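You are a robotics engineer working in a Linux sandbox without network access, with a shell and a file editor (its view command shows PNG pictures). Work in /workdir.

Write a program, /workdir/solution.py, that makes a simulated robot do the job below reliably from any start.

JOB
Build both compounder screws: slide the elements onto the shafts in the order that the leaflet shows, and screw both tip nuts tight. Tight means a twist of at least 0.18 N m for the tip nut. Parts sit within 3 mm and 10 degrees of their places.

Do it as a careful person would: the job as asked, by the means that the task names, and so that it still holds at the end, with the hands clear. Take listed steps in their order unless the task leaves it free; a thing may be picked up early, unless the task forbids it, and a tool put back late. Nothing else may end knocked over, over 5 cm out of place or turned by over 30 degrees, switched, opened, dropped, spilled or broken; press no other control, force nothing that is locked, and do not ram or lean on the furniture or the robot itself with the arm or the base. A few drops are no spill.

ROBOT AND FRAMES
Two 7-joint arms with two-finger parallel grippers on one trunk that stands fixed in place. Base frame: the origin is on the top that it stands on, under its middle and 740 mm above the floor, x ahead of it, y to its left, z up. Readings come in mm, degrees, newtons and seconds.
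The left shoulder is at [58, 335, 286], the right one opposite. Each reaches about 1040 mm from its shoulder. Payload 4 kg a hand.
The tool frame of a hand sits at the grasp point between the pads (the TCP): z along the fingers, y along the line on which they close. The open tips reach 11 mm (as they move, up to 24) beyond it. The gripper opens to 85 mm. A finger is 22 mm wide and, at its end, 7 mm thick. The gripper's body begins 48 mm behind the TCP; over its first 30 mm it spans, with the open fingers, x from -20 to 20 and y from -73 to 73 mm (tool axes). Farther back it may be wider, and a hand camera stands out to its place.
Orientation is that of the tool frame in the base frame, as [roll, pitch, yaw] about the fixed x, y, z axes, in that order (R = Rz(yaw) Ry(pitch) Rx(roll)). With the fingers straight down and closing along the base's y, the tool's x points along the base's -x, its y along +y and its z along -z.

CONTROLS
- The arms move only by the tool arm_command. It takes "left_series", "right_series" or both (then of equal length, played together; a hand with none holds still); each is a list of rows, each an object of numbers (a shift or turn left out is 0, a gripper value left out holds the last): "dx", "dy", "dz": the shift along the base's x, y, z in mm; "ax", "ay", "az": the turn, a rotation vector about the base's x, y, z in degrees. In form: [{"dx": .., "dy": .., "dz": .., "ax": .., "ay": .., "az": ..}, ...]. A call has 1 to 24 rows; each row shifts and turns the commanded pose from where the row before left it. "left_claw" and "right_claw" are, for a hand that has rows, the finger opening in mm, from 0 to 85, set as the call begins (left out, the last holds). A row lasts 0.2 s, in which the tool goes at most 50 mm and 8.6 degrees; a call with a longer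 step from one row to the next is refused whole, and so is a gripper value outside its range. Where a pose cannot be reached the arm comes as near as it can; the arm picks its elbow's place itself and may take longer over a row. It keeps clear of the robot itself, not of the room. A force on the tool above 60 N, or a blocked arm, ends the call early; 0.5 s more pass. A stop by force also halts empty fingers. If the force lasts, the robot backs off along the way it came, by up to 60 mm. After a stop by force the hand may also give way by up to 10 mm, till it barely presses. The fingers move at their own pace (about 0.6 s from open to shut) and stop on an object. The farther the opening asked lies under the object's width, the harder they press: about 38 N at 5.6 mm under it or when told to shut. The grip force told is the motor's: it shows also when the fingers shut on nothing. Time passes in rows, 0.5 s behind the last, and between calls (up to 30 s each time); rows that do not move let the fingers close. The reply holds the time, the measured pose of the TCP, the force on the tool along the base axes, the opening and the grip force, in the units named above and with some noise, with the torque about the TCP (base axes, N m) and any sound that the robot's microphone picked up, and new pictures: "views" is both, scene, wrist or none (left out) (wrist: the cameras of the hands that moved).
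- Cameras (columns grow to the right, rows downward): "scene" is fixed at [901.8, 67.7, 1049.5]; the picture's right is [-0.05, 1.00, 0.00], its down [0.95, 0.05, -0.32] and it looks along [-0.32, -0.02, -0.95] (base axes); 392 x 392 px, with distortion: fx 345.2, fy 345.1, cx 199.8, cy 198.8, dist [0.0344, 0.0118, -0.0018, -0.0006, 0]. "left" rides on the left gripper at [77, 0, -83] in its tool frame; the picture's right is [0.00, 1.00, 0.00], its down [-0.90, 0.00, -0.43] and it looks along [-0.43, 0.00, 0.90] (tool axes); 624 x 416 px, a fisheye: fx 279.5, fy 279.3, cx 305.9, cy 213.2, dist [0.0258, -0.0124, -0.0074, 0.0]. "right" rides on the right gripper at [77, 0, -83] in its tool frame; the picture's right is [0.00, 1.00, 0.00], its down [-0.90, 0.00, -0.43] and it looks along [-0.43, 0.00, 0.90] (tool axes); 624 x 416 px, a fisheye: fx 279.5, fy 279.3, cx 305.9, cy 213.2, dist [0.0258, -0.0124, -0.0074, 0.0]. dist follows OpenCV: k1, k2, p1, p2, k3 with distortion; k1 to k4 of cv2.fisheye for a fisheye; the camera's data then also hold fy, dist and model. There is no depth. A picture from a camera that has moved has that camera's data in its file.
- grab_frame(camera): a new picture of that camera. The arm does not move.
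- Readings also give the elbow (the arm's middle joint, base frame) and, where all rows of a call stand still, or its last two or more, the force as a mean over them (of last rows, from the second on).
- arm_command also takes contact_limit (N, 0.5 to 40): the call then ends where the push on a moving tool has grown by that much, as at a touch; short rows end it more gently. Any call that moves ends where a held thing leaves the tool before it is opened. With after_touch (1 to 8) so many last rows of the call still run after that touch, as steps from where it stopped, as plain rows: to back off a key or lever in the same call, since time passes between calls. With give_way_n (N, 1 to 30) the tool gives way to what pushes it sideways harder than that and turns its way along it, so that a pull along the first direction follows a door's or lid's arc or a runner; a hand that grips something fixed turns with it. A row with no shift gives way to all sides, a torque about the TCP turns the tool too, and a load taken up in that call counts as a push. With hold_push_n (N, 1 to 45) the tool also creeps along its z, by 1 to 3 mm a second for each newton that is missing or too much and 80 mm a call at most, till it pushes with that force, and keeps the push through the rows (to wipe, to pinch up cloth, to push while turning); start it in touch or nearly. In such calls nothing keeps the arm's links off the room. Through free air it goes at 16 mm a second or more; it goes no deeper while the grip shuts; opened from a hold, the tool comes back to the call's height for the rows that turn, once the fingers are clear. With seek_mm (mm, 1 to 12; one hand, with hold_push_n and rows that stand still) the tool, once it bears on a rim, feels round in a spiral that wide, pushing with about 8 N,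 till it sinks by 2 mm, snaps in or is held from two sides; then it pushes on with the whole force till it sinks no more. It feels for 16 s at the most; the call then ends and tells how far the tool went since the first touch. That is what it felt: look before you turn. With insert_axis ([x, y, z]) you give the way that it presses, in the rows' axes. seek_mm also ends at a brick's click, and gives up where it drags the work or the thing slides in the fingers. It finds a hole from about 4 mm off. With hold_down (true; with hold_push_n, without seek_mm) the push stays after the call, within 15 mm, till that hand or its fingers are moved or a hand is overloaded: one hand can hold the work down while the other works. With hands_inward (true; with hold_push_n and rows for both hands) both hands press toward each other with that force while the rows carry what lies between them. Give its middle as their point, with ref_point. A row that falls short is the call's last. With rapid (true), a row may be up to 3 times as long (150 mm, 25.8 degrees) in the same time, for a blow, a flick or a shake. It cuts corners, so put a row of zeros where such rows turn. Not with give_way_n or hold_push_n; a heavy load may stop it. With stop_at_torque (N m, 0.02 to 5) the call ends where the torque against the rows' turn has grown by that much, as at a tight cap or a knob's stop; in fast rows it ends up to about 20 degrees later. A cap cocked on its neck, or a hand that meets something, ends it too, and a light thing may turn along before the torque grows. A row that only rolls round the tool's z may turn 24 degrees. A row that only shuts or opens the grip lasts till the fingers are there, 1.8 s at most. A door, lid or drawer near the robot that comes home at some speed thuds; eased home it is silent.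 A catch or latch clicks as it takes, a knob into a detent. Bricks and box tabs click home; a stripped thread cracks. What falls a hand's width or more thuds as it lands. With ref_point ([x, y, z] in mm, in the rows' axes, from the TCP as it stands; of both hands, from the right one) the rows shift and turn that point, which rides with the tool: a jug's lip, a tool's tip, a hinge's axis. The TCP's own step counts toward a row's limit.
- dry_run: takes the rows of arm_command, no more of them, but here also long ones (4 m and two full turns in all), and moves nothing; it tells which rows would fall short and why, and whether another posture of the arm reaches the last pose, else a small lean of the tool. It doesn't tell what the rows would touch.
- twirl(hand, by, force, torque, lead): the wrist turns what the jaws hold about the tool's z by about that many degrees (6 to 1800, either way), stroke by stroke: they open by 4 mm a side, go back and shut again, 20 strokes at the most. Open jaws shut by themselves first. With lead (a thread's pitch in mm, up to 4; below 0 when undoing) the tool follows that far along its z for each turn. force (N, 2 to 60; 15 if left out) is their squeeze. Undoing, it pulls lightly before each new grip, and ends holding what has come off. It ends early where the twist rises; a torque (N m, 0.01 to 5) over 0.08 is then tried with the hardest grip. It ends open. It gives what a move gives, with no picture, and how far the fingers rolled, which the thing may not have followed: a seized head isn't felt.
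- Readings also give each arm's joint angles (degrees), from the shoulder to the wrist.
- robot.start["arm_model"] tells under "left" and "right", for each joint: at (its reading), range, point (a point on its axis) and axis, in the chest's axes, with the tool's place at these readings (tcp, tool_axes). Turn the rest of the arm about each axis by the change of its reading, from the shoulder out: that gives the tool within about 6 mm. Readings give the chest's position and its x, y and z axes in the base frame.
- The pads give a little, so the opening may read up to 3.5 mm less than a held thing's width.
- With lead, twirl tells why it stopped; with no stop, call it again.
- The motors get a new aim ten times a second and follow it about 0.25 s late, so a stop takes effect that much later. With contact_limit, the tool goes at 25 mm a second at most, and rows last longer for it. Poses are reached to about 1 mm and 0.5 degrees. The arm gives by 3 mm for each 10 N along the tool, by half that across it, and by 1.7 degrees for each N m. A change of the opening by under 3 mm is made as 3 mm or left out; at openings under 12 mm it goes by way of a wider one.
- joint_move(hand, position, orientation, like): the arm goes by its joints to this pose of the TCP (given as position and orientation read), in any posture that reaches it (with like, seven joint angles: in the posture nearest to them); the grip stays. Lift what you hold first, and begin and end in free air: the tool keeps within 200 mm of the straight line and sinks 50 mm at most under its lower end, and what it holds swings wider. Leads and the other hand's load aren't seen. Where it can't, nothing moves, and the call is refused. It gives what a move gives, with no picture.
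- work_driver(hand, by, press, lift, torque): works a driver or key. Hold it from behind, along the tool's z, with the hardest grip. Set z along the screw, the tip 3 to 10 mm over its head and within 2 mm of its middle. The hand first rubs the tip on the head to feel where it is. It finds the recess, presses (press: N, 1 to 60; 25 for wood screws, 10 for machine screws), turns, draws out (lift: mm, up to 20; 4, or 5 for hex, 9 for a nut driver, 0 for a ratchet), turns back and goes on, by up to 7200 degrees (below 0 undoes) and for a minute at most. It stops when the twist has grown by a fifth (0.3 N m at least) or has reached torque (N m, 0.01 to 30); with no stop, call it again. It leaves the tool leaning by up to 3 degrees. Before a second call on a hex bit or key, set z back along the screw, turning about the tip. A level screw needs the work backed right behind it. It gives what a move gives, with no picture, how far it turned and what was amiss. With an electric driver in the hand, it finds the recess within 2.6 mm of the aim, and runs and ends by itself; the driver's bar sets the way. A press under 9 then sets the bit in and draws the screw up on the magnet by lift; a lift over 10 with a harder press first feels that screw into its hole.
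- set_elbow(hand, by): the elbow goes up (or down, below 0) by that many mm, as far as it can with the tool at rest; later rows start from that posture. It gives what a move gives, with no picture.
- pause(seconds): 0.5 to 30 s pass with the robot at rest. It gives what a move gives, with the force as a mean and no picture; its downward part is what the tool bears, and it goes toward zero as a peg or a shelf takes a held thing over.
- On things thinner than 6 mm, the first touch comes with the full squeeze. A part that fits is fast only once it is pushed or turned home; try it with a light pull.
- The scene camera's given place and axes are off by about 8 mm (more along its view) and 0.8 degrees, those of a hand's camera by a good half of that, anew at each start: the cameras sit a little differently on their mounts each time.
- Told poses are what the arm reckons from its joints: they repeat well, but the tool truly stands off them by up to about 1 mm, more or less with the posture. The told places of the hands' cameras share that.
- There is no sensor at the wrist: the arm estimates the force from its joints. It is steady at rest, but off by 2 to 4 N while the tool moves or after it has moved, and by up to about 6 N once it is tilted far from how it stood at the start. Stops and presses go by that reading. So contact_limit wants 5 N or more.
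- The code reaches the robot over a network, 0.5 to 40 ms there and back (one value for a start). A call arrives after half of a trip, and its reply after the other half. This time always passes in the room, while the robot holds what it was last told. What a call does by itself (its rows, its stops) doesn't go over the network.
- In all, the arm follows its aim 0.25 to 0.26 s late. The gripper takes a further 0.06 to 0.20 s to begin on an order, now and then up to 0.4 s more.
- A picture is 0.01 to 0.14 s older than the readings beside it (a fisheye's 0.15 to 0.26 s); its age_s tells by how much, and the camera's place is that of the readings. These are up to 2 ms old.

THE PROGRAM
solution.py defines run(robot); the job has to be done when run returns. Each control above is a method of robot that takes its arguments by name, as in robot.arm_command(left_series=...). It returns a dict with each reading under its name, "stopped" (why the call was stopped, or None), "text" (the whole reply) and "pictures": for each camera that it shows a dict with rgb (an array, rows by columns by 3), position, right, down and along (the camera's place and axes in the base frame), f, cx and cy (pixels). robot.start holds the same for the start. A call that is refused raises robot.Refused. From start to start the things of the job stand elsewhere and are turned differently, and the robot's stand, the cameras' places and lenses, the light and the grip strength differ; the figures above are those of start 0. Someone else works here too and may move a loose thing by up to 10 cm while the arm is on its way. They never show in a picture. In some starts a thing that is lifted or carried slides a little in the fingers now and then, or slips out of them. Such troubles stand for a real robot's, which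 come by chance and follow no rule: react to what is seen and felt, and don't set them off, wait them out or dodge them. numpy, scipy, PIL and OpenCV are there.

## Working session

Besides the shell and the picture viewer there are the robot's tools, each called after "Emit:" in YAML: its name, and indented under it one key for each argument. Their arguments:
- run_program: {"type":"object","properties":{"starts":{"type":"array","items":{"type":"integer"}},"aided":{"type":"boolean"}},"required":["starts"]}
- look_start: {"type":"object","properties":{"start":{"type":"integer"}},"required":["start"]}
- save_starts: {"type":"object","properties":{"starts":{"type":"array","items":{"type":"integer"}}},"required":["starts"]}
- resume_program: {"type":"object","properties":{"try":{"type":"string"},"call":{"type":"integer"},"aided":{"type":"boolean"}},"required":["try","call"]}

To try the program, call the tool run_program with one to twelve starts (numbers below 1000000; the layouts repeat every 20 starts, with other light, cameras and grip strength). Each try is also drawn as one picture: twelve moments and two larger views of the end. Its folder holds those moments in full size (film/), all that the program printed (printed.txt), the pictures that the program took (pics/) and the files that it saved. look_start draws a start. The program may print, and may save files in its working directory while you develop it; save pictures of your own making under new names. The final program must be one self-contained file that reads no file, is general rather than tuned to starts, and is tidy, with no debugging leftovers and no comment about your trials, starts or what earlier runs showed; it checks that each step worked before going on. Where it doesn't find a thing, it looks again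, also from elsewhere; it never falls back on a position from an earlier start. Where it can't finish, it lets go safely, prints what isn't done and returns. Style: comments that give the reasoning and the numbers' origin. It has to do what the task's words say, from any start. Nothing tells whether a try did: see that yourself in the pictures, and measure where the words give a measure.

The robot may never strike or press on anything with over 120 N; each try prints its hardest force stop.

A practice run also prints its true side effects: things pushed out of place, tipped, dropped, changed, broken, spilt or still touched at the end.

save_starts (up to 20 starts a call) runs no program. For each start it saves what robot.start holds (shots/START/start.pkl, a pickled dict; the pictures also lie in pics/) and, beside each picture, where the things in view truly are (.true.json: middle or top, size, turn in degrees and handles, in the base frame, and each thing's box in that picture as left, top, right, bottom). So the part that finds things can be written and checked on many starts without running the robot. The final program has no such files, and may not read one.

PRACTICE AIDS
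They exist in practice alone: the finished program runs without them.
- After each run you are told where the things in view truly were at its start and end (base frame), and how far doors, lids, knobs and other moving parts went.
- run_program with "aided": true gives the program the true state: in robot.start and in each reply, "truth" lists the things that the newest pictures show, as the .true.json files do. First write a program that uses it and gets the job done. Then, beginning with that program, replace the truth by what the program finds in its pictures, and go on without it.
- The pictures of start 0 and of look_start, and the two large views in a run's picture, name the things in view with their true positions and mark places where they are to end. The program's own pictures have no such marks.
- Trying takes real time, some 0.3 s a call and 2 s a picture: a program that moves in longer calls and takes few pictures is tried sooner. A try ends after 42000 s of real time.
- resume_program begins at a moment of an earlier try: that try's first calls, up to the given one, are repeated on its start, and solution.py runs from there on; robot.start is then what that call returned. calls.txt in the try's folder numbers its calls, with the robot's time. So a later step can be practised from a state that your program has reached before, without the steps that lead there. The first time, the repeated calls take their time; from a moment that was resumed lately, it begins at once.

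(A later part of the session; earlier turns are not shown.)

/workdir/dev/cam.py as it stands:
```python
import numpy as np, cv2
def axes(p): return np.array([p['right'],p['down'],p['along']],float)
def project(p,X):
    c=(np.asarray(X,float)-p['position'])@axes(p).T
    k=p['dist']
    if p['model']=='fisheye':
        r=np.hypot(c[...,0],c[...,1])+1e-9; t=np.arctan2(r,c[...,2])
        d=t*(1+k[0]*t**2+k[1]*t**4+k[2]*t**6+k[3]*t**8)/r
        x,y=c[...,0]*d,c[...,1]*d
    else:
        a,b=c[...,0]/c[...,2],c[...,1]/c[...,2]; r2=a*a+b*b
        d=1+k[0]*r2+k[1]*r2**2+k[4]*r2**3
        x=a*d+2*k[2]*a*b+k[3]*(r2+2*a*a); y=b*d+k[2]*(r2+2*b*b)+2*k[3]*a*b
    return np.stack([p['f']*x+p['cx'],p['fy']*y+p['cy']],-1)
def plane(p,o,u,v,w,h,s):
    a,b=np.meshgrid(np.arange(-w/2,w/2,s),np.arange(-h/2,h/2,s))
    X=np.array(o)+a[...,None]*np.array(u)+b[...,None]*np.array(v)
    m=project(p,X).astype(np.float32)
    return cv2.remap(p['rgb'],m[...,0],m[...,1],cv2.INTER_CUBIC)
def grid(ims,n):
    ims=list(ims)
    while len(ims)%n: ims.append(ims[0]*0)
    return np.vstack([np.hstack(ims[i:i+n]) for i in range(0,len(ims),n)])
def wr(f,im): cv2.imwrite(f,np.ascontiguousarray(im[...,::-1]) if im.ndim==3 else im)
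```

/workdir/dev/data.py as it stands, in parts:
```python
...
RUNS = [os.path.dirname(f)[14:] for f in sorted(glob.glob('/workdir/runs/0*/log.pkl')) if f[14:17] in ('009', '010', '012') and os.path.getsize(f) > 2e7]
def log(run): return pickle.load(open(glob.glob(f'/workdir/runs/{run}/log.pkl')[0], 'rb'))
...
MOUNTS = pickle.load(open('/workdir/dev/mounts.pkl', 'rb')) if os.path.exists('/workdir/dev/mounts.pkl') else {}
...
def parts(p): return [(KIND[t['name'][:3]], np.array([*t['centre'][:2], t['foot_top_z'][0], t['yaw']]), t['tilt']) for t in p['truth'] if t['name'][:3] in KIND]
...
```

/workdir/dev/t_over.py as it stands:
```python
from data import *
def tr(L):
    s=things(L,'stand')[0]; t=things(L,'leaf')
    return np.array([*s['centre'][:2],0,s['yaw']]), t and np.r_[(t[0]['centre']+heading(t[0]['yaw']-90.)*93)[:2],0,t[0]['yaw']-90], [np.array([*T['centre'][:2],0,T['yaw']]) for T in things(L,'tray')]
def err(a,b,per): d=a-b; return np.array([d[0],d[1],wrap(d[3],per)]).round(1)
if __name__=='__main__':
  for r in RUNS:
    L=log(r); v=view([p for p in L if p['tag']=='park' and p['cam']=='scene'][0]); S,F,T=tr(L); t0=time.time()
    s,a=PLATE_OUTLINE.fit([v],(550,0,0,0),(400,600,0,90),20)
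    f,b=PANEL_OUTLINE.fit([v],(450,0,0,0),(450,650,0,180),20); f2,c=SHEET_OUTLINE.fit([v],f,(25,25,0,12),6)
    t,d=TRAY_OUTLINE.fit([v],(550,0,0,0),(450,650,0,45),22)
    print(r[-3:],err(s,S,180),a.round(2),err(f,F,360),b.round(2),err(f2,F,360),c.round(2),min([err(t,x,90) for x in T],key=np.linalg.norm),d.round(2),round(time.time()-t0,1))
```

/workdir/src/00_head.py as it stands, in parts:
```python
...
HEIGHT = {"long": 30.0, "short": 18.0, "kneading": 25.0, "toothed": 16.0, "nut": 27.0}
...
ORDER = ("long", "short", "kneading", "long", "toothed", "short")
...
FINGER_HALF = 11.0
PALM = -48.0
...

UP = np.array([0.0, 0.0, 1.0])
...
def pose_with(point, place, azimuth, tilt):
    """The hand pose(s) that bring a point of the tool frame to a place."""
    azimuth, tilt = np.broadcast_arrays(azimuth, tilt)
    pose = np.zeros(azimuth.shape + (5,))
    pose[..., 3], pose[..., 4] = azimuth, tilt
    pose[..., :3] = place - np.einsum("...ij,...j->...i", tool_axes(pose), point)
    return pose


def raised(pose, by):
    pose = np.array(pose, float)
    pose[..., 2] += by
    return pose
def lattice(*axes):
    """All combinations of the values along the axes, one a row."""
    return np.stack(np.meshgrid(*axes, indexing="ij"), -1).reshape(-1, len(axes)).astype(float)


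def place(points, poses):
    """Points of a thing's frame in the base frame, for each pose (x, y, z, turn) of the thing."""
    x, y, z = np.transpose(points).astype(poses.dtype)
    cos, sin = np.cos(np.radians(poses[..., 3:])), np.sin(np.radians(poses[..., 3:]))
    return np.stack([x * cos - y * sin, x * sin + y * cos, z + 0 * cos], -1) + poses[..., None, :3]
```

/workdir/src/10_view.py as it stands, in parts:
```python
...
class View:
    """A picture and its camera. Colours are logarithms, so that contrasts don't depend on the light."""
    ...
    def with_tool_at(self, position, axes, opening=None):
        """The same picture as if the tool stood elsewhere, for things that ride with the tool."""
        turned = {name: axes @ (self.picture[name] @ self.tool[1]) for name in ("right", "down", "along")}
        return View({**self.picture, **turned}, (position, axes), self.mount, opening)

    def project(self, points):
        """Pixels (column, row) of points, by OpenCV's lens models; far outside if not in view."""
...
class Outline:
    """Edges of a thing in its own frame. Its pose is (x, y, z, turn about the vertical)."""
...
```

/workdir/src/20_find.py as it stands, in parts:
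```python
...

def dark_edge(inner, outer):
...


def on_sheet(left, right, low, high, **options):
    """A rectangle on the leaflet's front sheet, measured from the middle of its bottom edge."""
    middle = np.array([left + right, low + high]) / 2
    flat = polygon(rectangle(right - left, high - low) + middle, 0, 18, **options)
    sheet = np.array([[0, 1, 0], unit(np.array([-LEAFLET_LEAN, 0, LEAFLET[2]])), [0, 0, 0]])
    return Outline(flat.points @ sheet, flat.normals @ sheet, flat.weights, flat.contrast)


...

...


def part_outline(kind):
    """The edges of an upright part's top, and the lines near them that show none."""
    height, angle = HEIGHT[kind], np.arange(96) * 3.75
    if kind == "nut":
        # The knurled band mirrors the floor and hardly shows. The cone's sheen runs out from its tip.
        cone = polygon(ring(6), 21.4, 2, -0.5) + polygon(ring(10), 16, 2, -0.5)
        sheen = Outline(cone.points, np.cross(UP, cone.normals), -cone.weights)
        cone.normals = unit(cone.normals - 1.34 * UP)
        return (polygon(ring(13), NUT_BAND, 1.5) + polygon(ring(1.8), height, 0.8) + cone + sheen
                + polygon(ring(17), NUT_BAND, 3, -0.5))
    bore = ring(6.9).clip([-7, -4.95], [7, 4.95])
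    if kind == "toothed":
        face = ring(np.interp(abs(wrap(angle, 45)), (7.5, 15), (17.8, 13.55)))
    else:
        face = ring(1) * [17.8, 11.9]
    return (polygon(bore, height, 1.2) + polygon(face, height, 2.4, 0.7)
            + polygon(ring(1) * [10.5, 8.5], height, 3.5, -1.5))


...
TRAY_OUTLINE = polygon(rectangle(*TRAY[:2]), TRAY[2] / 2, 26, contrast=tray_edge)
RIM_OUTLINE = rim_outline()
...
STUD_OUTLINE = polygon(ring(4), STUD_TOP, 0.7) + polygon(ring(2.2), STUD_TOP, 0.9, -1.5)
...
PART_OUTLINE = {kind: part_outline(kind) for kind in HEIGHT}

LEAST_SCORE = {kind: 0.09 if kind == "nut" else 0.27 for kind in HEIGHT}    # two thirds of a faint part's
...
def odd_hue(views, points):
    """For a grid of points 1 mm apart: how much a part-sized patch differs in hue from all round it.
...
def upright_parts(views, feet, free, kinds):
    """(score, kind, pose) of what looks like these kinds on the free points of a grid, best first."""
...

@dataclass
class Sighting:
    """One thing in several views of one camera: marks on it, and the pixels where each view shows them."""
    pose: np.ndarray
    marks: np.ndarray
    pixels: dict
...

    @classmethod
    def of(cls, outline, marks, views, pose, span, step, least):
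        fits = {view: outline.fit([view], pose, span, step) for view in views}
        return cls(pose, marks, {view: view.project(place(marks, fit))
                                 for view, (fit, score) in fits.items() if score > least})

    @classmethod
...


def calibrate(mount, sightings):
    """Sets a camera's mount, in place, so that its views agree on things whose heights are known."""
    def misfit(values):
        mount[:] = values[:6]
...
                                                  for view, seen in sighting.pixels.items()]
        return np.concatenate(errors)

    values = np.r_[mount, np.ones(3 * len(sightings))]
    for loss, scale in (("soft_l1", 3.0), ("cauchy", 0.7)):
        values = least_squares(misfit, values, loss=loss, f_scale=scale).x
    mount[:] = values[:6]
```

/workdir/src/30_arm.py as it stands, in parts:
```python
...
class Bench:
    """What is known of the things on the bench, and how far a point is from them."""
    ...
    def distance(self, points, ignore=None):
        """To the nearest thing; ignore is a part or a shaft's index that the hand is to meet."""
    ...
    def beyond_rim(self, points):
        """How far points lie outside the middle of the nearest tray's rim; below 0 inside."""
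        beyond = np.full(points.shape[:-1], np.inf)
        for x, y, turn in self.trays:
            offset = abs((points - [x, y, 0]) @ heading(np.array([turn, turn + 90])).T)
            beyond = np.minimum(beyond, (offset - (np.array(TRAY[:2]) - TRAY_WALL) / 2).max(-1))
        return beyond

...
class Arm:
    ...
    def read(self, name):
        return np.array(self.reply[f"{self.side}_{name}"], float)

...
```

```bash
cd /workdir && python - <<'E'
s=open('src/20_find.py').read()
s=s.replace('''def on_sheet(''','''def dark_edge(inner, outer):
    return np.tanh((outer - inner).mean(-1))


def on_sheet(''')
s=s.replace('''def part_outline(kind):''','''def finger_outline():
    """The edges of the wide open fingers' tips, in the tool frame: (from, to, outward) for one of them."""
    edges = np.array([[(-9.1, 0, 0), (9.9, 0, 0), (0, -1, 0)], [(9.9, 0, 0), (9.9, 8, 0), (0.8, 0, 0.6)],
                      [(9.9, 8, 0), (9.9, 8, -8), (0, 1, 0)], [(-9.1, 0, 0), (-9.1, 0, -30), (0, -1, 0)]])
    points = np.linspace(edges[:, 0], edges[:, 1], 10)[1:-1].reshape(-1, 3) + [0, WIDE_OPEN / 2, 10]
    normals, mirror = np.tile(edges[:, 2], (8, 1)), [1, -1, 1]
    return Outline(np.r_[points, points * mirror], np.r_[normals, normals * mirror], np.ones(64), dark_edge)


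def part_outline(kind):''')
s=s.replace("PART_OUTLINE = {","FINGER_OUTLINE = finger_outline()\nPART_OUTLINE = {")
a=s.index('@dataclass\nclass Sighting')
s=s[:a]+'''@dataclass
class Sighting:
    """One thing in several views of one camera: marks on it, and the pixels where each view shows them."""
    pose: np.ndarray
    marks: np.ndarray
    pixels: dict
    slack: float = 100.0            # how far the pose may be off, in mm and degrees

    @classmethod
    def of(cls, outline, marks, views, pose, span, step, least):
        fits = {view: outline.fit([view], pose, span, step) for view in views}
        return cls(pose, marks, {view: view.project(place(marks, fit))
                                 for view, (fit, score) in fits.items() if score > least})

    @classmethod
    def of_fingers(cls, views):
        views = [view.with_tool_at(np.zeros(3), np.eye(3)) for view in views]
        fit, _ = FINGER_OUTLINE.fit(views, np.zeros(4), (14, 12, 24, 0), 1.3)
        marks = FINGER_OUTLINE.points[::7]
        return cls(np.zeros(4), marks, {views[0]: views[0].project(place(marks, fit))}, slack=0.3)


def calibrate(mount, sightings):
    """Sets a camera's mount, in place, so that its views agree on things whose heights are known."""
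    def misfit(values):
        mount[:] = values[:6]
        errors = [mount / [10, 10, 18, 1.2, 1.2, 1.2]]      # twice the stated mounting errors
        for sighting, shift in zip(sightings, values[6:].reshape(-1, 3)):
            marks = place(sighting.marks, sighting.pose + np.insert(shift, 2, 0))
            errors += [shift / sighting.slack] + [((view.project(marks) - seen) * (seen[:, :1] > 0)).ravel()
                                                  for view, seen in sighting.pixels.items()]
        return np.concatenate(errors)

    values = np.r_[mount, np.ones(3 * len(sightings))]
    for loss, scale in (("soft_l1", 3.0), ("cauchy", 0.7)):
        values = least_squares(misfit, values, loss=loss, f_scale=scale).x
    mount[:] = values[:6]
'''
open('src/20_find.py','w').write(s)
s=open('src/00_head.py').read()
s=s.replace("PALM = -48.0\n","PALM = -48.0\nWIDE_OPEN = 85.0\n").replace("return pose\n\n\n\n\n","return pose\n\n\n")
open('src/00_head.py','w').write(s)
E
cat > dev/t_chain.py <<'E'
from data import *
from t_over import tr, err
R=[];CAL={}
for r in RUNS[int(sys.argv[1])::2]:
    L=log(r); b=Bench(); S,F,T=tr(L); b.trays=[t[[0,1,3]] for t in T]; b.stand=S[[0,1,3]]; b.leaflet=F[[0,1,3]]
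    for cam in('left','right'):
        m=np.zeros(6); vw=lambda p:View(p,p['tool'],m,p['width'])
        V=[vw(p) for p in L if p['tag']=='survey' and p['cam']==cam]; t=min(T,key=lambda t:np.linalg.norm(t[:3]-np.mean([v.place for v in V],0)))
        sg=[Sighting.of_fingers(V)]; calibrate(m,sg); m0=m.copy()
        t1,_=TRAY_OUTLINE.fit(V,t+[15,15,0,2],(35,35,0,6),6); t2,ts=RIM_OUTLINE.fit(V,t1,(7,7,0,2.5),1.5); _,tw=RIM_OUTLINE.fit(V,t1+[0,0,0,90],(9,9,0,2.5),1.5)
        g=np.arange(-280,280); feet=(lattice(g,g,[0])+[*t[:2],0]).reshape(560,560,3).astype(np.float32); feet[...,2]=4*(b.beyond_rim(feet)<0)
        free=(abs(b.beyond_rim(feet))>9)&(b.distance(feet)>10)&(odd_hue(V,feet+np.float32(UP*15))>.3)
        found=upright_parts(V,feet,free,set(ORDER)); n0=len(found)
        sg+=[Sighting.of(PART_OUTLINE[k],np.array([UP*HEIGHT[k]]),V,p,(4,4,0,0),1,.33) for s,k,p in found]
        calibrate(m,sg); CAL[r,cam]=m.copy()
        found=upright_parts(V,feet,free,HEIGHT); A=sorted(parts(L[0]),key=lambda x:np.linalg.norm(x[1][:3]-t[:3]))[:7]
        ok=lambda f,a:f[1]==a[0] and np.linalg.norm(f[2][:2]-a[1][:2])<5
        print(r[-3:],cam[0],n0,(m-MOUNTS[r,cam]).round(1),err(t2,t,180),'%.2f %.2f'%(ts,tw),'miss',[a[0] for a in A if not any(ok(f,a) for f in found)],'false',[(f[1],round(float(f[0]),2),f[2][:2].round().tolist()) for f in found if not any(ok(f,a) for a in parts(L[0]))],'nut',[round(float(f[0]),2) for f in found if f[1]=='nut' and any(ok(f,a) for a in A)],'min %.2f'%min(f[0] for f in found if f[1]!='nut'))
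pickle.dump(CAL,open('dev/cal%s.pkl'%sys.argv[1],'wb'))
E
export OMP_NUM_THREADS=1 OPENBLAS_NUM_THREADS=1; time (python dev/t_chain.py 0 >/tmp/0.txt 2>&1 & python dev/t_chain.py 1 >/tmp/1.txt 2>&1; wait); cat /tmp/0.txt /tmp/1.txt
```

```text
Traceback (most recent call last):
  File "/workdir/dev/t_chain.py", line 10, in <module>
    t1,_=TRAY_OUTLINE.fit(V,t+[15,15,0,2],(35,35,0,6),6); t2,ts=RIM_OUTLINE.fit(V,t1,(7,7,0,2.5),1.5); _,tw=RIM_OUTLINE.fit(V,t1+[0,0,0,90],(9,9,0,2.5),1.5)
         ~~~~~~~~~~~~~~~~^^^^^^^^^^^^^^^^^^^^^^^^^^^^^^^
  File "/workdir/src/10_view.py", line 115, in fit
    scores = np.concatenate([np.mean([self.score(view, poses[i:i + 4000], step) for view in views], 0)
                                      ~~~~~~~~~~^^^^^^^^^^^^^^^^^^^^^^^^^^^^^^^
  File "/workdir/src/10_view.py", line 101, in score
    contrast = self.contrast(view.colours(points - across), view.colours(points + across))
                             ~~~~~~~~~~~~^^^^^^^^^^^^^^^^^
  File "/workdir/src/10_view.py", line 56, in colours
    found = cv2.remap(self.image, pixels, None, cv2.INTER_LINEAR, borderValue=(np.nan,) * 3)
                      ^^^^^^^^^^
  File "/workdir/src/10_view.py", line 21, in image
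    image[self.hidden()] = np.nan
          ~~~~~~~~~~~^^
  File "/workdir/src/10_view.py", line 62, in hidden
    mask = np.zeros(self.image.shape[:2], np.uint8)
                    ^^^^^^^^^^
  File "/workdir/src/10_view.py", line 21, in image
    image[self.hidden()] = np.nan
          ~~~~~~~~~~~^^
  File "/workdir/src/10_view.py", line 62, in hidden
    mask = np.zeros(self.image.shape[:2], np.uint8)
                    ^^^^^^^^^^
  File "/workdir/src/10_view.py", line 21, in image
    image[self.hidden()] = np.nan
          ~~~~~~~~~~~^^
  File "/workdir/src/10_view.py", line 62, in hidden
    mask = np.zeros(self.image.shape[:2], np.uint8)
                    ^^^^^^^^^^
  File "/workdir/src/10_view.py", line 21, in image
    image[self.hidden()] = np.nan
          ~~~~~~~~~~~^^
  File "/workdir/src/10_view.py", line 62, in hidden
    mask = np.zeros(self.image.shape[:2], np.uint8)
                    ^^^^^^^^^^
  File "/workdir/src/10_view.py", line 21, in image
    image[self.hidden()] = np.nan
          ~~~~~~~~~~~^^
  File "/workdir/src/10_view.py", line 62, in hidden
    mask = np.zeros(self.image.shape[:2], np.uint8)
                    ^^^^^^^^^^
  File "/workdir/src/10_view.py", line 21, in image
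    image[self.hidden()] = np.nan
          ~~~~~~~~~~~^^
  File "/workdir/src/10_view.py", line 62, in hidden
    mask = np.zeros(self.image.shape[:2], np.uint8)
                    ^^^^^^^^^^
  File "/workdir/src/10_view.py", line 21, in image
    image[self.hidden()] = np.nan
          ~~~~~~~~~~~^^
  File "/workdir/src/10_view.py", line 62, in hidden
    mask = np.zeros(self.image.shape[:2], np.uint8)
                    ^^^^^^^^^^
  File "/workdir/src/10_view.py", line 21, in image
    image[self.hidden()] = np.nan
          ~~~~~~~~~~~^^
  File "/workdir/src/10_view.py", line 62, in hidden
    mask = np.zeros(self.image.shape[:2], np.uint8)
                    ^^^^^^^^^^
  File "/workdir/src/10_view.py", line 21, in image
    image[self.hidden()] = np.nan
          ~~~~~~~~~~~^^
  File "/workdir/src/10_view.py", line 62, in hidden
    mask = np.zeros(self.image.shape[:2], np.uint8)
                    ^^^^^^^^^^
  File "/workdir/src/10_view.py", line 21, in image
    image[self.hidden()] = np.nan
          ~~~~~~~~~~~^^
  File "/workdir/src/10_view.py", line 62, in hidden
    mask = np.zeros(self.image.shape[:2], np.uint8)
                    ^^^^^^^^^^
  File "/workdir/src/10_view.py", line 21, in image
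    image[self.hidden()] = np.nan
          ~~~~~~~~~~~^^
  File "/workdir/src/10_view.py", line 62, in hidden
    mask = np.zeros(self.image.shape[:2], np.uint8)
                    ^^^^^^^^^^
  File "/workdir/src/10_view.py", line 21, in image
    image[self.hidden()] = np.nan
          ~~~~~~~~~~~^^
  File "/workdir/src/10_view.py", line 62, in hidden
    mask = np.zeros(self.image.shape[:2], np.uint8)
                    ^^^^^^^^^^
  File "/workdir/src/10_view.py", line 21, in image
    image[self.hidden()] = np.nan
          ~~~~~~~~~~~^^
  File "/workdir/src/10_view.py", line 62, in hidden
    mask = np.zeros(self.image.shape[:2], np.uint8)
                    ^^^^^^^^^^
  File "/workdir/src/10_view.py", line 21, in image
    image[self.hidden()] = np.nan
          ~~~~~~~~~~~^^
  File "/workdir/src/10_view.py", line 62, in hidden
    mask = np.zeros(self.image.shape[:2], np.uint8)
                    ^^^^^^^^^^
  File "/workdir/src/10_view.py", line 21, in image
    image[self.hidden()] = np.nan
          ~~~~~~~~~~~^^
  File "/workdir/src/10_view.py", line 62, in hidden
    mask = np.zeros(self.image.shape[:2], np.uint8)
                    ^^^^^^^^^^
  File "/workdir/src/10_view.py", line 21, in image
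    image[self.hidden()] = np.nan
          ~~~~~~~~~~~^^
  File "/workdir/src/10_view.py", line 62, in hidden
    mask = np.zeros(self.image.shape[:2], np.uint8)
                    ^^^^^^^^^^
  File "/workdir/src/10_view.py", line 21, in image
    image[self.hidden()] = np.nan
          ~~~~~~~~~~~^^
  File "/workdir/src/10_view.py", line 62, in hidden
    mask = np.zeros(self.image.shape[:2], np.uint8)
                    ^^^^^^^^^^
  File "/workdir/src/10_view.py", line 21, in image
    image[self.hidden()] = np.nan
          ~~~~~~~~~~~^^
  File "/workdir/src/10_view.py", line 62, in hidden
    mask = np.zeros(self.image.shape[:2], np.uint8)
                    ^^^^^^^^^^
  File "/workdir/src/10_view.py", line 21, in image
    image[self.hidden()] = np.nan
          ~~~~~~~~~~~^^
  File "/workdir/src/10_view.py", line 62, in hidden
    mask = np.zeros(self.image.shape[:2], np.uint8)
                    ^^^^^^^^^^
  File "/workdir/src/10_view.py", line 21, in image
    image[self.hidden()] = np.nan
          ~~~~~~~~~~~^^
  File "/workdir/src/10_view.py", line 62, in hidden
    mask = np.zeros(self.image.shape[:2], np.uint8)
                    ^^^^^^^^^^
  File "/workdir/src/10_view.py", line 21, in image
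    image[self.hidden()] = np.nan
          ~~~~~~~~~~~^^
  File "/workdir/src/10_view.py", line 62, in hidden
    mask = np.zeros(self.image.shape[:2], np.uint8)
                    ^^^^^^^^^^
  File "/workdir/src/10_view.py", line 21, in image
    image[self.hidden()] = np.nan
          ~~~~~~~~~~~^^
  File "/workdir/src/10_view.py", line 62, in hidden
    mask = np.zeros(self.image.shape[:2], np.uint8)
                    ^^^^^^^^^^
  File "/workdir/src/10_view.py", line 21, in image
    image[self.hidden()] = np.nan
          ~~~~~~~~~~~^^
  File "/workdir/src/10_view.py", line 62, in hidden
    mask = np.zeros(self.image.shape[:2], np.uint8)
                    ^^^^^^^^^^
  File "/workdir/src/10_view.py", line 21, in image
    image[self.hidden()] = np.nan
          ~~~~~~~~~~~^^
  File "/workdir/src/10_view.py", line 62, in hidden
    mask = np.zeros(self.image.shape[:2], np.uint8)
                    ^^^^^^^^^^
  File "/workdir/src/10_view.py", line 21, in image
    image[self.hidden()] = np.nan
          ~~~~~~~~~~~^^
  File "/workdir/src/10_view.py", line 62, in hidden
    mask = np.zeros(self.image.shape[:2], np.uint8)
                    ^^^^^^^^^^
  File "/workdir/src/10_view.py", line 21, in image
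    image[self.hidden()] = np.nan
          ~~~~~~~~~~~^^
  File "/workdir/src/10_view.py", line 62, in hidden
    mask = np.zeros(self.image.shape[:2], np.uint8)
                    ^^^^^^^^^^
  File "/workdir/src/10_view.py", line 21, in image
    image[self.hidden()] = np.nan
          ~~~~~~~~~~~^^
  File "/workdir/src/10_view.py", line 62, in hidden
    mask = np.zeros(self.image.shape[:2], np.uint8)
                    ^^^^^^^^^^
  File "/workdir/src/10_view.py", line 21, in image
    image[self.hidden()] = np.nan
          ~~~~~~~~~~~^^
  File "/workdir/src/10_view.py", line 62, in hidden
    mask = np.zeros(self.image.shape[:2], np.uint8)
                    ^^^^^^^^^^
  File "/workdir/src/10_view.py", line 21, in image
    image[self.hidden()] = np.nan
          ~~~~~~~~~~~^^
  File "/workdir/src/10_view.py", line 62, in hidden
    mask = np.zeros(self.image.shape[:2], np.uint8)
                    ^^^^^^^^^^
  File "/workdir/src/10_view.py", line 21, in image
    image[self.hidden()] = np.nan
          ~~~~~~~~~~~^^
  File "/workdir/src/10_view.py", line 62, in hidden
    mask = np.zeros(self.image.shape[:2], np.uint8)
                    ^^^^^^^^^^
  File "/workdir/src/10_view.py", line 21, in image
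    image[self.hidden()] = np.nan
          ~~~~~~~~~~~^^
  File "/workdir/src/10_view.py", line 62, in hidden
    mask = np.zeros(self.image.shape[:2], np.uint8)
                    ^^^^^^^^^^
  File "/workdir/src/10_view.py", line 21, in image
    image[self.hidden()] = np.nan
          ~~~~~~~~~~~^^
  File "/workdir/src/10_view.py", line 62, in hidden
    mask = np.zeros(self.image.shape[:2], np.uint8)
                    ^^^^^^^^^^
  File "/workdir/src/10_view.py", line 21, in image
    image[self.hidden()] = np.nan
          ~~~~~~~~~~~^^
  File "/workdir/src/10_view.py", line 62, in hidden
    mask = np.zeros(self.image.shape[:2], np.uint8)
                    ^^^^^^^^^^
  File "/workdir/src/10_view.py", line 21, in image
    image[self.hidden()] = np.nan
          ~~~~~~~~~~~^^
  File "/workdir/src/10_view.py", line 62, in hidden
    mask = np.zeros(self.image.shape[:2], np.uint8)
                    ^^^^^^^^^^
  File "/workdir/src/10_view.py", line 21, in image
    image[self.hidden()] = np.nan
          ~~~~~~~~~~~^^
  File "/workdir/src/10_view.py", line 62, in hidden
    mask = np.zeros(self.image.shape[:2], np.uint8)
                    ^^^^^^^^^^
< truncated lines 296-2371 >
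... File "/workdir/src/10_view.py", line 62, in hidden
    mask = np.zeros(self.image.shape[:2], np.uint8)
                    ^^^^^^^^^^
    val = self.func(instance)
  File "/workdir/src/10_view.py", line 21, in image
    image[self.hidden()] = np.nan
          ~~~~~~~~~~~^^
  File "/workdir/src/10_view.py", line 62, in hidden
    mask = np.zeros(self.image.shape[:2], np.uint8)
                    ^^^^^^^^^^
    val = self.func(instance)
  File "/workdir/src/10_view.py", line 21, in image
    image[self.hidden()] = np.nan
          ~~~~~~~~~~~^^
  File "/workdir/src/10_view.py", line 62, in hidden
    mask = np.zeros(self.image.shape[:2], np.uint8)
                    ^^^^^^^^^^
    val = self.func(instance)
  File "/workdir/src/10_view.py", line 21, in image
    image[self.hidden()] = np.nan
          ~~~~~~~~~~~^^
  File "/workdir/src/10_view.py", line 62, in hidden
    mask = np.zeros(self.image.shape[:2], np.uint8)
                    ^^^^^^^^^^
    val = self.func(instance)
  File "/workdir/src/10_view.py", line 21, in image
    image[self.hidden()] = np.nan
          ~~~~~~~~~~~^^
  File "/workdir/src/10_view.py", line 62, in hidden
    mask = np.zeros(self.image.shape[:2], np.uint8)
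                    ^^^^^^^^^^
    val = self.func(instance)
  File "/workdir/src/10_view.py", line 21, in image
    image[self.hidden()] = np.nan
          ~~~~~~~~~~~^^
  File "/workdir/src/10_view.py", line 62, in hidden
    mask = np.zeros(self.image.shape[:2], np.uint8)
                    ^^^^^^^^^^
    val = self.func(instance)
  File "/workdir/src/10_view.py", line 21, in image
    image[self.hidden()] = np.nan
          ~~~~~~~~~~~^^
  File "/workdir/src/10_view.py", line 62, in hidden
    mask = np.zeros(self.image.shape[:2], np.uint8)
                    ^^^^^^^^^^
    val = self.func(instance)
  File "/workdir/src/10_view.py", line 21, in image
    image[self.hidden()] = np.nan
          ~~~~~~~~~~~^^
  File "/workdir/src/10_view.py", line 62, in hidden
    mask = np.zeros(self.image.shape[:2], np.uint8)
                    ^^^^^^^^^^
    val = self.func(instance)
  File "/workdir/src/10_view.py", line 21, in image
    image[self.hidden()] = np.nan
          ~~~~~~~~~~~^^
  File "/workdir/src/10_view.py", line 62, in hidden
    mask = np.zeros(self.image.shape[:2], np.uint8)
                    ^^^^^^^^^^
    val = self.func(instance)
  File "/workdir/src/10_view.py", line 21, in image
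    image[self.hidden()] = np.nan
          ~~~~~~~~~~~^^
  File "/workdir/src/10_view.py", line 62, in hidden
    mask = np.zeros(self.image.shape[:2], np.uint8)
                    ^^^^^^^^^^
    val = self.func(instance)
  File "/workdir/src/10_view.py", line 21, in image
    image[self.hidden()] = np.nan
          ~~~~~~~~~~~^^
  File "/workdir/src/10_view.py", line 62, in hidden
    mask = np.zeros(self.image.shape[:2], np.uint8)
                    ^^^^^^^^^^
    val = self.func(instance)
  File "/workdir/src/10_view.py", line 21, in image
    image[self.hidden()] = np.nan
          ~~~~~~~~~~~^^
  File "/workdir/src/10_view.py", line 62, in hidden
    mask = np.zeros(self.image.shape[:2], np.uint8)
                    ^^^^^^^^^^
    val = self.func(instance)
  File "/workdir/src/10_view.py", line 21, in image
    image[self.hidden()] = np.nan
          ~~~~~~~~~~~^^
  File "/workdir/src/10_view.py", line 62, in hidden
    mask = np.zeros(self.image.shape[:2], np.uint8)
                    ^^^^^^^^^^
    val = self.func(instance)
  File "/workdir/src/10_view.py", line 21, in image
    image[self.hidden()] = np.nan
          ~~~~~~~~~~~^^
  File "/workdir/src/10_view.py", line 62, in hidden
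    mask = np.zeros(self.image.shape[:2], np.uint8)
                    ^^^^^^^^^^
    val = self.func(instance)
  File "/workdir/src/10_view.py", line 21, in image
    image[self.hidden()] = np.nan
          ~~~~~~~~~~~^^
  File "/workdir/src/10_view.py", line 62, in hidden
    mask = np.zeros(self.image.shape[:2], np.uint8)
                    ^^^^^^^^^^
    val = self.func(instance)
  File "/workdir/src/10_view.py", line 21, in image
    image[self.hidden()] = np.nan
          ~~~~~~~~~~~^^
  File "/workdir/src/10_view.py", line 62, in hidden
    mask = np.zeros(self.image.shape[:2], np.uint8)
                    ^^^^^^^^^^
    val = self.func(instance)
  File "/workdir/src/10_view.py", line 21, in image
    image[self.hidden()] = np.nan
          ~~~~~~~~~~~^^
  File "/workdir/src/10_view.py", line 62, in hidden
    mask = np.zeros(self.image.shape[:2], np.uint8)
                    ^^^^^^^^^^
    val = self.func(instance)
  File "/workdir/src/10_view.py", line 21, in image
    image[self.hidden()] = np.nan
          ~~~~~~~~~~~^^
  File "/workdir/src/10_view.py", line 62, in hidden
    mask = np.zeros(self.image.shape[:2], np.uint8)
                    ^^^^^^^^^^
    val = self.func(instance)
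  File "/workdir/src/10_view.py", line 21, in image
    image[self.hidden()] = np.nan
          ~~~~~~~~~~~^^
  File "/workdir/src/10_view.py", line 62, in hidden
    mask = np.zeros(self.image.shape[:2], np.uint8)
                    ^^^^^^^^^^
    val = self.func(instance)
  File "/workdir/src/10_view.py", line 21, in image
    image[self.hidden()] = np.nan
          ~~~~~~~~~~~^^
  File "/workdir/src/10_view.py", line 62, in hidden
    mask = np.zeros(self.image.shape[:2], np.uint8)
                    ^^^^^^^^^^
    val = self.func(instance)
  File "/workdir/src/10_view.py", line 21, in image
    image[self.hidden()] = np.nan
          ~~~~~~~~~~~^^
  File "/workdir/src/10_view.py", line 62, in hidden
    mask = np.zeros(self.image.shape[:2], np.uint8)
                    ^^^^^^^^^^
    val = self.func(instance)
  File "/workdir/src/10_view.py", line 21, in image
    image[self.hidden()] = np.nan
          ~~~~~~~~~~~^^
  File "/workdir/src/10_view.py", line 62, in hidden
    mask = np.zeros(self.image.shape[:2], np.uint8)
                    ^^^^^^^^^^
    val = self.func(instance)
  File "/workdir/src/10_view.py", line 21, in image
    image[self.hidden()] = np.nan
          ~~~~~~~~~~~^^
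  File "/workdir/src/10_view.py", line 62, in hidden
    mask = np.zeros(self.image.shape[:2], np.uint8)
                    ^^^^^^^^^^
    val = self.func(instance)
  File "/workdir/src/10_view.py", line 21, in image
    image[self.hidden()] = np.nan
          ~~~~~~~~~~~^^
  File "/workdir/src/10_view.py", line 62, in hidden
    mask = np.zeros(self.image.shape[:2], np.uint8)
                    ^^^^^^^^^^
    val = self.func(instance)
  File "/workdir/src/10_view.py", line 21, in image
    image[self.hidden()] = np.nan
          ~~~~~~~~~~~^^
  File "/workdir/src/10_view.py", line 62, in hidden
    mask = np.zeros(self.image.shape[:2], np.uint8)
                    ^^^^^^^^^^
    val = self.func(instance)
  File "/workdir/src/10_view.py", line 21, in image
    image[self.hidden()] = np.nan
          ~~~~~~~~~~~^^
  File "/workdir/src/10_view.py", line 62, in hidden
    mask = np.zeros(self.image.shape[:2], np.uint8)
                    ^^^^^^^^^^
    val = self.func(instance)
  File "/workdir/src/10_view.py", line 21, in image
    image[self.hidden()] = np.nan
          ~~~~~~~~~~~^^
  File "/workdir/src/10_view.py", line 62, in hidden
    mask = np.zeros(self.image.shape[:2], np.uint8)
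                    ^^^^^^^^^^
    val = self.func(instance)
  File "/workdir/src/10_view.py", line 21, in image
    image[self.hidden()] = np.nan
          ~~~~~~~~~~~^^
  File "/workdir/src/10_view.py", line 62, in hidden
    mask = np.zeros(self.image.shape[:2], np.uint8)
                    ^^^^^^^^^^
    val = self.func(instance)
  File "/workdir/src/10_view.py", line 21, in image
    image[self.hidden()] = np.nan
          ~~~~~~~~~~~^^
  File "/workdir/src/10_view.py", line 62, in hidden
    mask = np.zeros(self.image.shape[:2], np.uint8)
                    ^^^^^^^^^^
    val = self.func(instance)
  File "/workdir/src/10_view.py", line 21, in image
    image[self.hidden()] = np.nan
          ~~~~~~~~~~~^^
  File "/workdir/src/10_view.py", line 62, in hidden
    mask = np.zeros(self.image.shape[:2], np.uint8)
                    ^^^^^^^^^^
    val = self.func(instance)
  File "/workdir/src/10_view.py", line 21, in image
    image[self.hidden()] = np.nan
          ~~~~~~~~~~~^^
  File "/workdir/src/10_view.py", line 62, in hidden
    mask = np.zeros(self.image.shape[:2], np.uint8)
                    ^^^^^^^^^^
    val = self.func(instance)
  File "/workdir/src/10_view.py", line 21, in image
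    image[self.hidden()] = np.nan
          ~~~~~~~~~~~^^
  File "/workdir/src/10_view.py", line 62, in hidden
    mask = np.zeros(self.image.shape[:2], np.uint8)
                    ^^^^^^^^^^
    val = self.func(instance)
  File "/workdir/src/10_view.py", line 21, in image
    image[self.hidden()] = np.nan
          ~~~~~~~~~~~^^
  File "/workdir/src/10_view.py", line 62, in hidden
    mask = np.zeros(self.image.shape[:2], np.uint8)
                    ^^^^^^^^^^
    val = self.func(instance)
  File "/workdir/src/10_view.py", line 21, in image
    image[self.hidden()] = np.nan
          ~~~~~~~~~~~^^
  File "/workdir/src/10_view.py", line 62, in hidden
    mask = np.zeros(self.image.shape[:2], np.uint8)
                    ^^^^^^^^^^
    val = self.func(instance)
  File "/workdir/src/10_view.py", line 21, in image
    image[self.hidden()] = np.nan
          ~~~~~~~~~~~^^
  File "/workdir/src/10_view.py", line 62, in hidden
    mask = np.zeros(self.image.shape[:2], np.uint8)
                    ^^^^^^^^^^
    val = self.func(instance)
  File "/workdir/src/10_view.py", line 21, in image
    image[self.hidden()] = np.nan
          ~~~~~~~~~~~^^
  File "/workdir/src/10_view.py", line 62, in hidden
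    mask = np.zeros(self.image.shape[:2], np.uint8)
                    ^^^^^^^^^^
    val = self.func(instance)
  File "/workdir/src/10_view.py", line 21, in image
    image[self.hidden()] = np.nan
          ~~~~~~~~~~~^^
  File "/workdir/src/10_view.py", line 62, in hidden
    mask = np.zeros(self.image.shape[:2], np.uint8)
                    ^^^^^^^^^^
    val = self.func(instance)
  File "/workdir/src/10_view.py", line 21, in image
    image[self.hidden()] = np.nan
          ~~~~~~~~~~~^^
  File "/workdir/src/10_view.py", line 61, in hidden
    half, tip = self.opening / 2, np.interp(self.opening, (50, 85), (FINGER_TIP, 12)) - 1
                                  ~~~~~~~~~^^^^^^^^^^^^^^^^^^^^^^^^^^^^^^^^^^^^^^^^^^
RecursionError: maximum recursion depth exceededbash:  3786 Killed                     python dev/t_chain.py 1 > /tmp/1.txt 2>&1

real	0m19.451s
user	0m3.845s
sys	0m12.565s
```

```bash
cd /workdir && sed -i 's/mask = np.zeros(self.image.shape\[:2\], np.uint8)/mask = np.zeros(np.shape(self.picture["rgb"])[:2], np.uint8)/' src/10_view.py && cat > par.sh <<'E'
#!/bin/bash
# runs a dev test on both halves of the data
export OMP_NUM_THREADS=1 OPENBLAS_NUM_THREADS=1
python $1 0 ${@:2} >/tmp/0.txt 2>&1 & python $1 1 ${@:2} >/tmp/1.txt 2>&1; wait
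tail -qn ${N:-20} /tmp/0.txt /tmp/1.txt | cut -c1-${W:-220}
E
chmod +x par.sh; time bash par.sh dev/t_chain.py
```

```text
t25 l 6 [ 2.2 -0.1 -0.1 -0.1 -0.4  0.2] [-2.1 -0.5 -0.1] 0.17 0.11 miss [] false [] nut [0.18] min 0.37
t25 r 6 [ 1.3 -0.2  1.2 -0.  -0.3  0. ] [-1.3 -0.3 -0.1] 0.35 0.23 miss [] false [('nut', 0.15, [467.0, -362.0])] nut [0.17] min 0.35
t46 l 6 [ 1.  -0.1 -0.  -0.  -0.2  0. ] [-0.3 -0.3 -0.7] 0.42 0.26 miss [] false [('nut', 0.1, [812.0, 364.0])] nut [0.2] min 0.41
t46 r 6 [ 1.1 -0.1  0.2 -0.  -0.2  0.1] [-0.4  0.  -0.3] 0.39 0.18 miss [] false [('nut', 0.11, [189.0, 105.0])] nut [0.22] min 0.43
141 l 1 [ 1.4  1.  -1.   0.4  0.4  0.2] [0.3 0.6 0.5] 0.12 0.06 miss ['long', 'toothed', 'toothed', 'short', 'kneading', 'long'] false [('short', 0.41, [663.0, 340.0]), ('nut', 0.18, [577.0, 281.0]), ('nut', 0.17, [606.0
141 r 6 [ 0.9  0.1  0.3  0.  -0.2  0.1] [ 0.1  0.1 -0. ] 0.36 0.21 miss [] false [] nut [0.25] min 0.44
183 l 2 [-0.8 -0.1  0.1  0.1  0.5 -0.2] [-0.8 -0.1  0.2] 0.16 0.11 miss ['long', 'toothed', 'long', 'nut', 'toothed'] false [('short', 0.38, [825.0, 289.0]), ('short', 0.38, [703.0, 258.0]), ('nut', 0.11, [716.0, 443.0])
183 r 3 [ 1.   0.2  1.  -0.  -0.3  0.2] [-1.2 -2.7 -0.5] 0.14 0.10 miss [] false [] nut [0.22] min 0.37
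228 l 6 [ 1.5 -0.3 -0.2 -0.  -0.3 -0.2] [ 0.   0.1 -0.4] 0.31 0.17 miss [] false [('nut', 0.12, [892.0, 316.0])] nut [0.17] min 0.46
228 r 6 [-3.9  0.9  6.4  0.2  0.2 -0. ] [ 1.1 -0.3  0.5] 0.29 0.13 miss [] false [] nut [0.16] min 0.44
270 l 5 [ 1.   0.7  0.2  0.1 -0.1  0.4] [-1.3 -2.8 -0.5] 0.15 0.10 miss [] false [] nut [0.18] min 0.40
270 r 1 [-2.   0.5  0.2  0.1  1.1  0.3] [ 2.2  0.2 -0.1] 0.16 0.13 miss ['long', 'kneading', 'short', 'short', 'long', 'short'] false [('short', 0.37, [302.0, -163.0]), ('nut', 0.18, [314.0, -324.0]), ('nut', 0.17, [370.
313 l 3 [ 0.7 -0.1  0.8 -0.  -0.2 -0.1] [-1.7  2.2 -0. ] 0.15 0.12 miss [] false [] nut [0.18] min 0.39
313 r 5 [ 0.9  0.2  0.8  0.1 -0.1  0.1] [-3.2 -1.   0.3] 0.12 0.10 miss [] false [] nut [0.19] min 0.32
116 l 4 [ 1.6 -0.2 -0.2 -0.  -0.3 -0.2] [-0.6  0.1  0.1] 0.18 0.11 miss [] false [('nut', 0.11, [701.0, 433.0])] nut [0.16] min 0.41
116 r 6 [ 1.3  0.3 -0.2 -0.  -0.2  0.2] [-1.  -0.3 -0.5] 0.25 0.14 miss [] false [('nut', 0.13, [122.0, -152.0]), ('nut', 0.1, [143.0, -130.0])] nut [0.23] min 0.47
t67 l 6 [ 1.   0.2  0.3  0.  -0.3  0. ] [-0.7 -1.8 -0.6] 0.19 0.16 miss [] false [] nut [0.17] min 0.49
t67 r 5 [ 1.2  0.5  0.7  0.1 -0.3  0.1] [-0.4 -1.1  0.3] 0.32 0.18 miss ['long'] false [('nut', 0.13, [397.0, -200.0]), ('nut', 0.11, [253.0, -160.0])] nut [0.21] min 0.37
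162 l 5 [ 1.   0.3  0.   0.  -0.2  0.3] [-0.5 -2.   0. ] 0.15 0.09 miss [] false [('nut', 0.15, [724.0, 453.0])] nut [0.13] min 0.38
162 r 1 [ 0.5 -1.2 -0.   0.6 -0.2 -1.1] [-1.9  0.3  1.5] 0.11 0.08 miss ['short', 'long', 'short', 'kneading', 'nut'] false [('short', 0.29, [239.0, -184.0]), ('nut', 0.16, [198.0, -135.0]), ('nut', 0.14, [288.0, -351.0]
204 l 2 [ 0.4 -0.5  0.4 -0.1 -0.1 -0. ] [15.7 25.9 -0.7] 0.04 0.03 miss ['nut', 'toothed'] false [('nut', 0.13, [754.0, 134.0]), ('nut', 0.1, [482.0, 382.0])] nut [] min 0.39
204 r 1 [ 0.7  0.1 -0.9  0.   0.2  0.1] [ 0.7 -3.3 -0.1] 0.18 0.10 miss [] false [('nut', 0.12, [277.0, -313.0]), ('nut', 0.11, [295.0, 14.0])] nut [0.16] min 0.27
249 l 5 [ 1.  -0.6  0.5 -0.1 -0.2 -0.2] [0.4 0.6 0.3] 0.39 0.21 miss [] false [] nut [0.14] min 0.32
249 r 6 [ 1.3  0.2 -0.3 -0.  -0.3  0.3] [-0.4 -0.4 -0.1] 0.45 0.20 miss [] false [('nut', 0.15, [288.0, 10.0]), ('nut', 0.13, [261.0, -15.0])] nut [0.2] min 0.37
291 l 6 [ 1.4  0.4 -0.6  0.  -0.3  0.5] [-1.2  0.7 -0.7] 0.28 0.20 miss [] false [] nut [0.21] min 0.29
291 r 6 [ 0.8  0.  -0.1 -0.  -0.2 -0. ] [0.2 0.5 0.4] 0.33 0.14 miss [] false [] nut [0.21] min 0.44
334 l 5 [ 0.2  0.8 -1.5  0.1 -0.   0.4] [ 0.4  0.  -0.2] 0.29 0.25 miss ['long'] false [('nut', 0.12, [633.0, 113.0])] nut [0.16] min 0.44
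334 r 6 [ 0.2  0.1 -0.4 -0.  -0.   0.1] [ 0.2 -0.4 -0.3] 0.45 0.20 miss [] false [('nut', 0.11, [190.0, -88.0])] nut [0.23] min 0.36
real	3m8.978s
user	6m6.291s
sys	0m4.205s
```

```bash
cd /workdir && python - <<'E'
s=open('src/20_find.py').read()
s=s.replace("-9.1, 0","-9.9, 0").replace("(9.9,","(9.1,")
s=s.replace('''zip(sightings, values[6:].reshape(-1, 3)):
            marks = place(sighting.marks, sighting.pose + np.insert(shift, 2, 0))''','''zip(sightings, values[6:].reshape(-1, 4)):
            marks = place(sighting.marks, sighting.pose + shift)''').replace("np.ones(3 * len(sightings))","np.ones(4 * len(sightings))")
a=s.index("    slack: float"); b=s.index("    @classmethod\n    def of_fingers")
s=s[:a]+'''    slack: tuple                    # how far each value of the pose may be off

    @classmethod
    def of_element(cls, views, kind, pose, span, slack):
        marks, fits = UP[None] * HEIGHT[kind], [PART_OUTLINE[kind].fit([view], pose, span, 1.4) for view in views]
        return cls(pose, marks, {view: view.project(place(marks, fit))
                                 for view, (fit, score) in zip(views, fits) if score > LEAST_SCORE[kind]}, slack)

'''+s[b:]
s=s.replace("slack=0.3)","(0.3,) * 4)")
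open('src/20_find.py','w').write(s)
s=open('dev/t_chain.py').read()
a=s.index("        t1,_="); b=s.index("        found=upright_parts(V,feet,free,HEIGHT)")
s=s[:a]+'''        g=np.arange(-280,280); feet=(lattice(g,g,[0])+[*t[:2],0]).reshape(560,560,3).astype(np.float32); feet[...,2]=4*(b.beyond_rim(feet)<0)
        hue=odd_hue(V,feet+np.float32(UP*15))*(b.distance(feet)>10)
        pk=(hue==ndimage.maximum_filter(hue,41))&(hue>.5); seeds=feet[pk][np.argsort(-hue[pk])[:9]]
        S1=[Sighting.of_element(V,'kneading',np.r_[f,0],(12,12,0,90),(50,50,10,1)) for f in seeds]; n0=[len(x.pixels) for x in S1]
        calibrate(m,sg+S1); m0=m.copy()
        t1,_=TRAY_OUTLINE.fit(V,t+[15,15,0,2],(35,35,0,6),6); t2,ts=RIM_OUTLINE.fit(V,t+[15,15,0,2],(35,35,0,4),2); _,tw=RIM_OUTLINE.fit(V,t+[15,15,0,92],(35,35,0,4),2)
        free=(abs(b.beyond_rim(feet))>9)&(hue>.3)
        found=upright_parts(V,feet,free,HEIGHT)
        calibrate(m,sg+[Sighting.of_element(V,k,p,(3,3,0,0),(50,50,.7,1)) for s,k,p in found if k!='nut']); CAL[r,cam]=m.copy()
        '''+s[b:].replace("        found=upright_parts(V,feet,free,HEIGHT); ","")
s=s.replace("n0,(m-","sum(n0),(m-m0)[3:].round(1),(m-")
open('dev/t_chain.py','w').write(s)
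E
time bash par.sh dev/t_chain.py
```

```text
t25 l 22 [ 0. -0.  0.] [ 1.2 -0.  -0.4 -0.1 -0.2  0.2] [-0.6  0.   0. ] 0.49 0.30 miss [] false [] nut [0.18] min 0.38
t25 r 23 [-0.  0. -0.] [ 0.1 -0.2  0.8 -0.1 -0.   0. ] [-1.4 -0.6 -0.3] 0.39 0.28 miss [] false [('nut', 0.16, [467.0, -362.0])] nut [0.18] min 0.35
t46 l 19 [0. 0. 0.] [-0.1 -0.3 -0.3 -0.   0.  -0. ] [-0.2 -0.1 -0.4] 0.56 0.33 miss [] false [('nut', 0.09, [813.0, 363.0])] nut [0.2] min 0.41
t46 r 24 [-0. -0.  0.] [ 0.  -0.1 -0.2 -0.1  0.   0.1] [-0.4 -0.2 -0. ] 0.43 0.24 miss [] false [] nut [0.23] min 0.44
141 l 13 [-0.  -0.1  0.1] [ 1.3  0.7 -0.3  0.1 -0.2  0.1] [ 0.2 -0.5  0.1] 0.45 0.32 miss [] false [] nut [0.18] min 0.33
141 r 24 [0. 0. 0.] [-0.1  0.   0.  -0.   0.   0.1] [-0.1  0.  -0.1] 0.54 0.26 miss [] false [] nut [0.25] min 0.44
183 l 19 [ 0. -0.  0.] [-0.9 -0.1  0.7 -0.   0.1 -0.1] [0.  0.1 0.2] 0.54 0.30 miss [] false [('nut', 0.11, [719.0, 445.0]), ('nut', 0.1, [688.0, 418.0])] nut [0.19] min 0.42
183 r 24 [ 0. -0.  0.] [-0.1  0.3  0.8  0.  -0.   0.3] [-0.4  0.4 -0.6] 0.47 0.27 miss [] false [] nut [0.21] min 0.37
228 l 24 [ 0.  0. -0.] [ 0.5 -0.4 -0.6 -0.1 -0.1 -0.2] [ 0.2  0.  -0.2] 0.50 0.31 miss [] false [('nut', 0.12, [892.0, 316.0])] nut [0.17] min 0.46
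228 r 23 [ 0.1 -0.   0. ] [-4.8  0.4  6.1  0.1  0.5 -0. ] [ 1.  -0.1  0.1] 0.46 0.26 miss [] false [] nut [0.16] min 0.43
270 l 23 [-0.  0. -0.] [-0.2  0.7 -0.1  0.1  0.1  0.5] [-0.1 -0.9 -0.4] 0.61 0.33 miss [] false [] nut [0.18] min 0.40
270 r 21 [ 0. -0. -0.] [-1.2 -0.3  1.4 -0.1  0.1 -0. ] [ 0.  -0.1  0.1] 0.44 0.29 miss ['long'] false [] nut [0.22] min 0.40
313 l 23 [ 0. -0. -0.] [-0.4 -0.   0.4  0.   0.  -0.1] [ 0.2 -0.4  0. ] 0.47 0.24 miss [] false [] nut [0.18] min 0.39
313 r 22 [ 0.  -0.1  0. ] [-0.1 -0.   0.3  0.   0.1  0.1] [-1.4  0.1 -0.1] 0.41 0.30 miss [] false [] nut [0.19] min 0.32
116 l 19 [ 0. -0.  0.] [ 0.5 -0.  -0.5  0.  -0.1 -0.2] [-1.   0.9  0.3] 0.53 0.31 miss [] false [('nut', 0.11, [701.0, 433.0])] nut [0.17] min 0.41
116 r 24 [-0.   0.1  0. ] [ 0.3  0.3 -0.5 -0.  -0.   0.2] [-1.1 -0.5 -0.4] 0.52 0.29 miss [] false [('nut', 0.14, [122.0, -152.0]), ('nut', 0.12, [202.0, 87.0]), ('nut', 0.1, [143.0, -130.0])] nut [0.23] min 0.47
t67 l 24 [0. 0. 0.] [ 0.   0.1  0.   0.  -0.1  0. ] [ 0.   0.2 -0.4] 0.53 0.29 miss [] false [] nut [0.17] min 0.50
t67 r 20 [ 0. -0.  0.] [ 0.1  0.4  0.3  0.1 -0.1  0.1] [ 0.2 -0.8 -0.2] 0.53 0.33 miss ['long'] false [('nut', 0.13, [397.0, -200.0])] nut [0.22] min 0.38
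162 l 23 [ 0.   0.1 -0. ] [ 0.   0.2 -0.2  0.  -0.   0.2] [-1.2 -1.1 -0.3] 0.46 0.29 miss [] false [('nut', 0.15, [724.0, 452.0])] nut [0.13] min 0.37
162 r 22 [-0. -0.  0.] [-0.8 -1.1 -0.6 -0.3  0.2  0.1] [-0.1 -0.8  0.3] 0.47 0.30 miss ['short'] false [('nut', 0.13, [292.0, -75.0]), ('nut', 0.1, [447.0, -115.0])] nut [0.16] min 0.40
204 l 17 [0. 0. 0.] [-0.9 -0.5  0.1 -0.1  0.2 -0. ] [ 0.5 -0.9  0.4] 0.34 0.22 miss ['nut', 'toothed'] false [('nut', 0.13, [753.0, 134.0])] nut [] min 0.39
204 r 24 [-0.  0. -0.] [ 0.3  0.3 -0.6  0.1 -0.   0.1] [ 0.4  0.  -0.1] 0.51 0.32 miss [] false [('nut', 0.13, [277.0, -312.0]), ('nut', 0.12, [293.0, 15.0]), ('nut', 0.12, [217.0, -246.0]), ('nut', 0.11, [197.0, -226.0]
249 l 19 [0.  0.1 0. ] [-0.  -0.6  0.2 -0.1  0.  -0.2] [0.2 0.5 0.2] 0.55 0.30 miss [] false [] nut [0.14] min 0.32
249 r 22 [ 0.   0.1 -0. ] [ 0.3  0.2 -0.5 -0.  -0.   0.3] [-0.5 -0.5  0. ] 0.48 0.28 miss [] false [('nut', 0.15, [287.0, 10.0]), ('nut', 0.13, [264.0, -12.0])] nut [0.2] min 0.37
291 l 21 [0. 0. 0.] [ 0.4  0.4 -0.8  0.  -0.1  0.5] [-0.8  0.9 -0.6] 0.54 0.34 miss [] false [] nut [0.21] min 0.30
291 r 23 [0. 0. 0.] [-0.2  0.  -0.4 -0.   0.1 -0. ] [0.  0.5 0.3] 0.49 0.30 miss [] false [] nut [0.2] min 0.44
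334 l 19 [ 0.   0.1 -0. ] [-0.9  0.8 -1.9  0.1  0.2  0.4] [ 0.4  0.  -0.3] 0.47 0.33 miss ['long'] false [('nut', 0.12, [619.0, 111.0])] nut [0.16] min 0.44
334 r 23 [0. 0. 0.] [ 0.2  0.1 -0.4 -0.   0.   0.2] [ 0.1 -0.5 -0.2] 0.48 0.28 miss [] false [('nut', 0.11, [278.0, -315.0]), ('nut', 0.11, [190.0, -88.0])] nut [0.23] min 0.36
real	6m29.215s
user	12m9.643s
sys	0m32.199s
```

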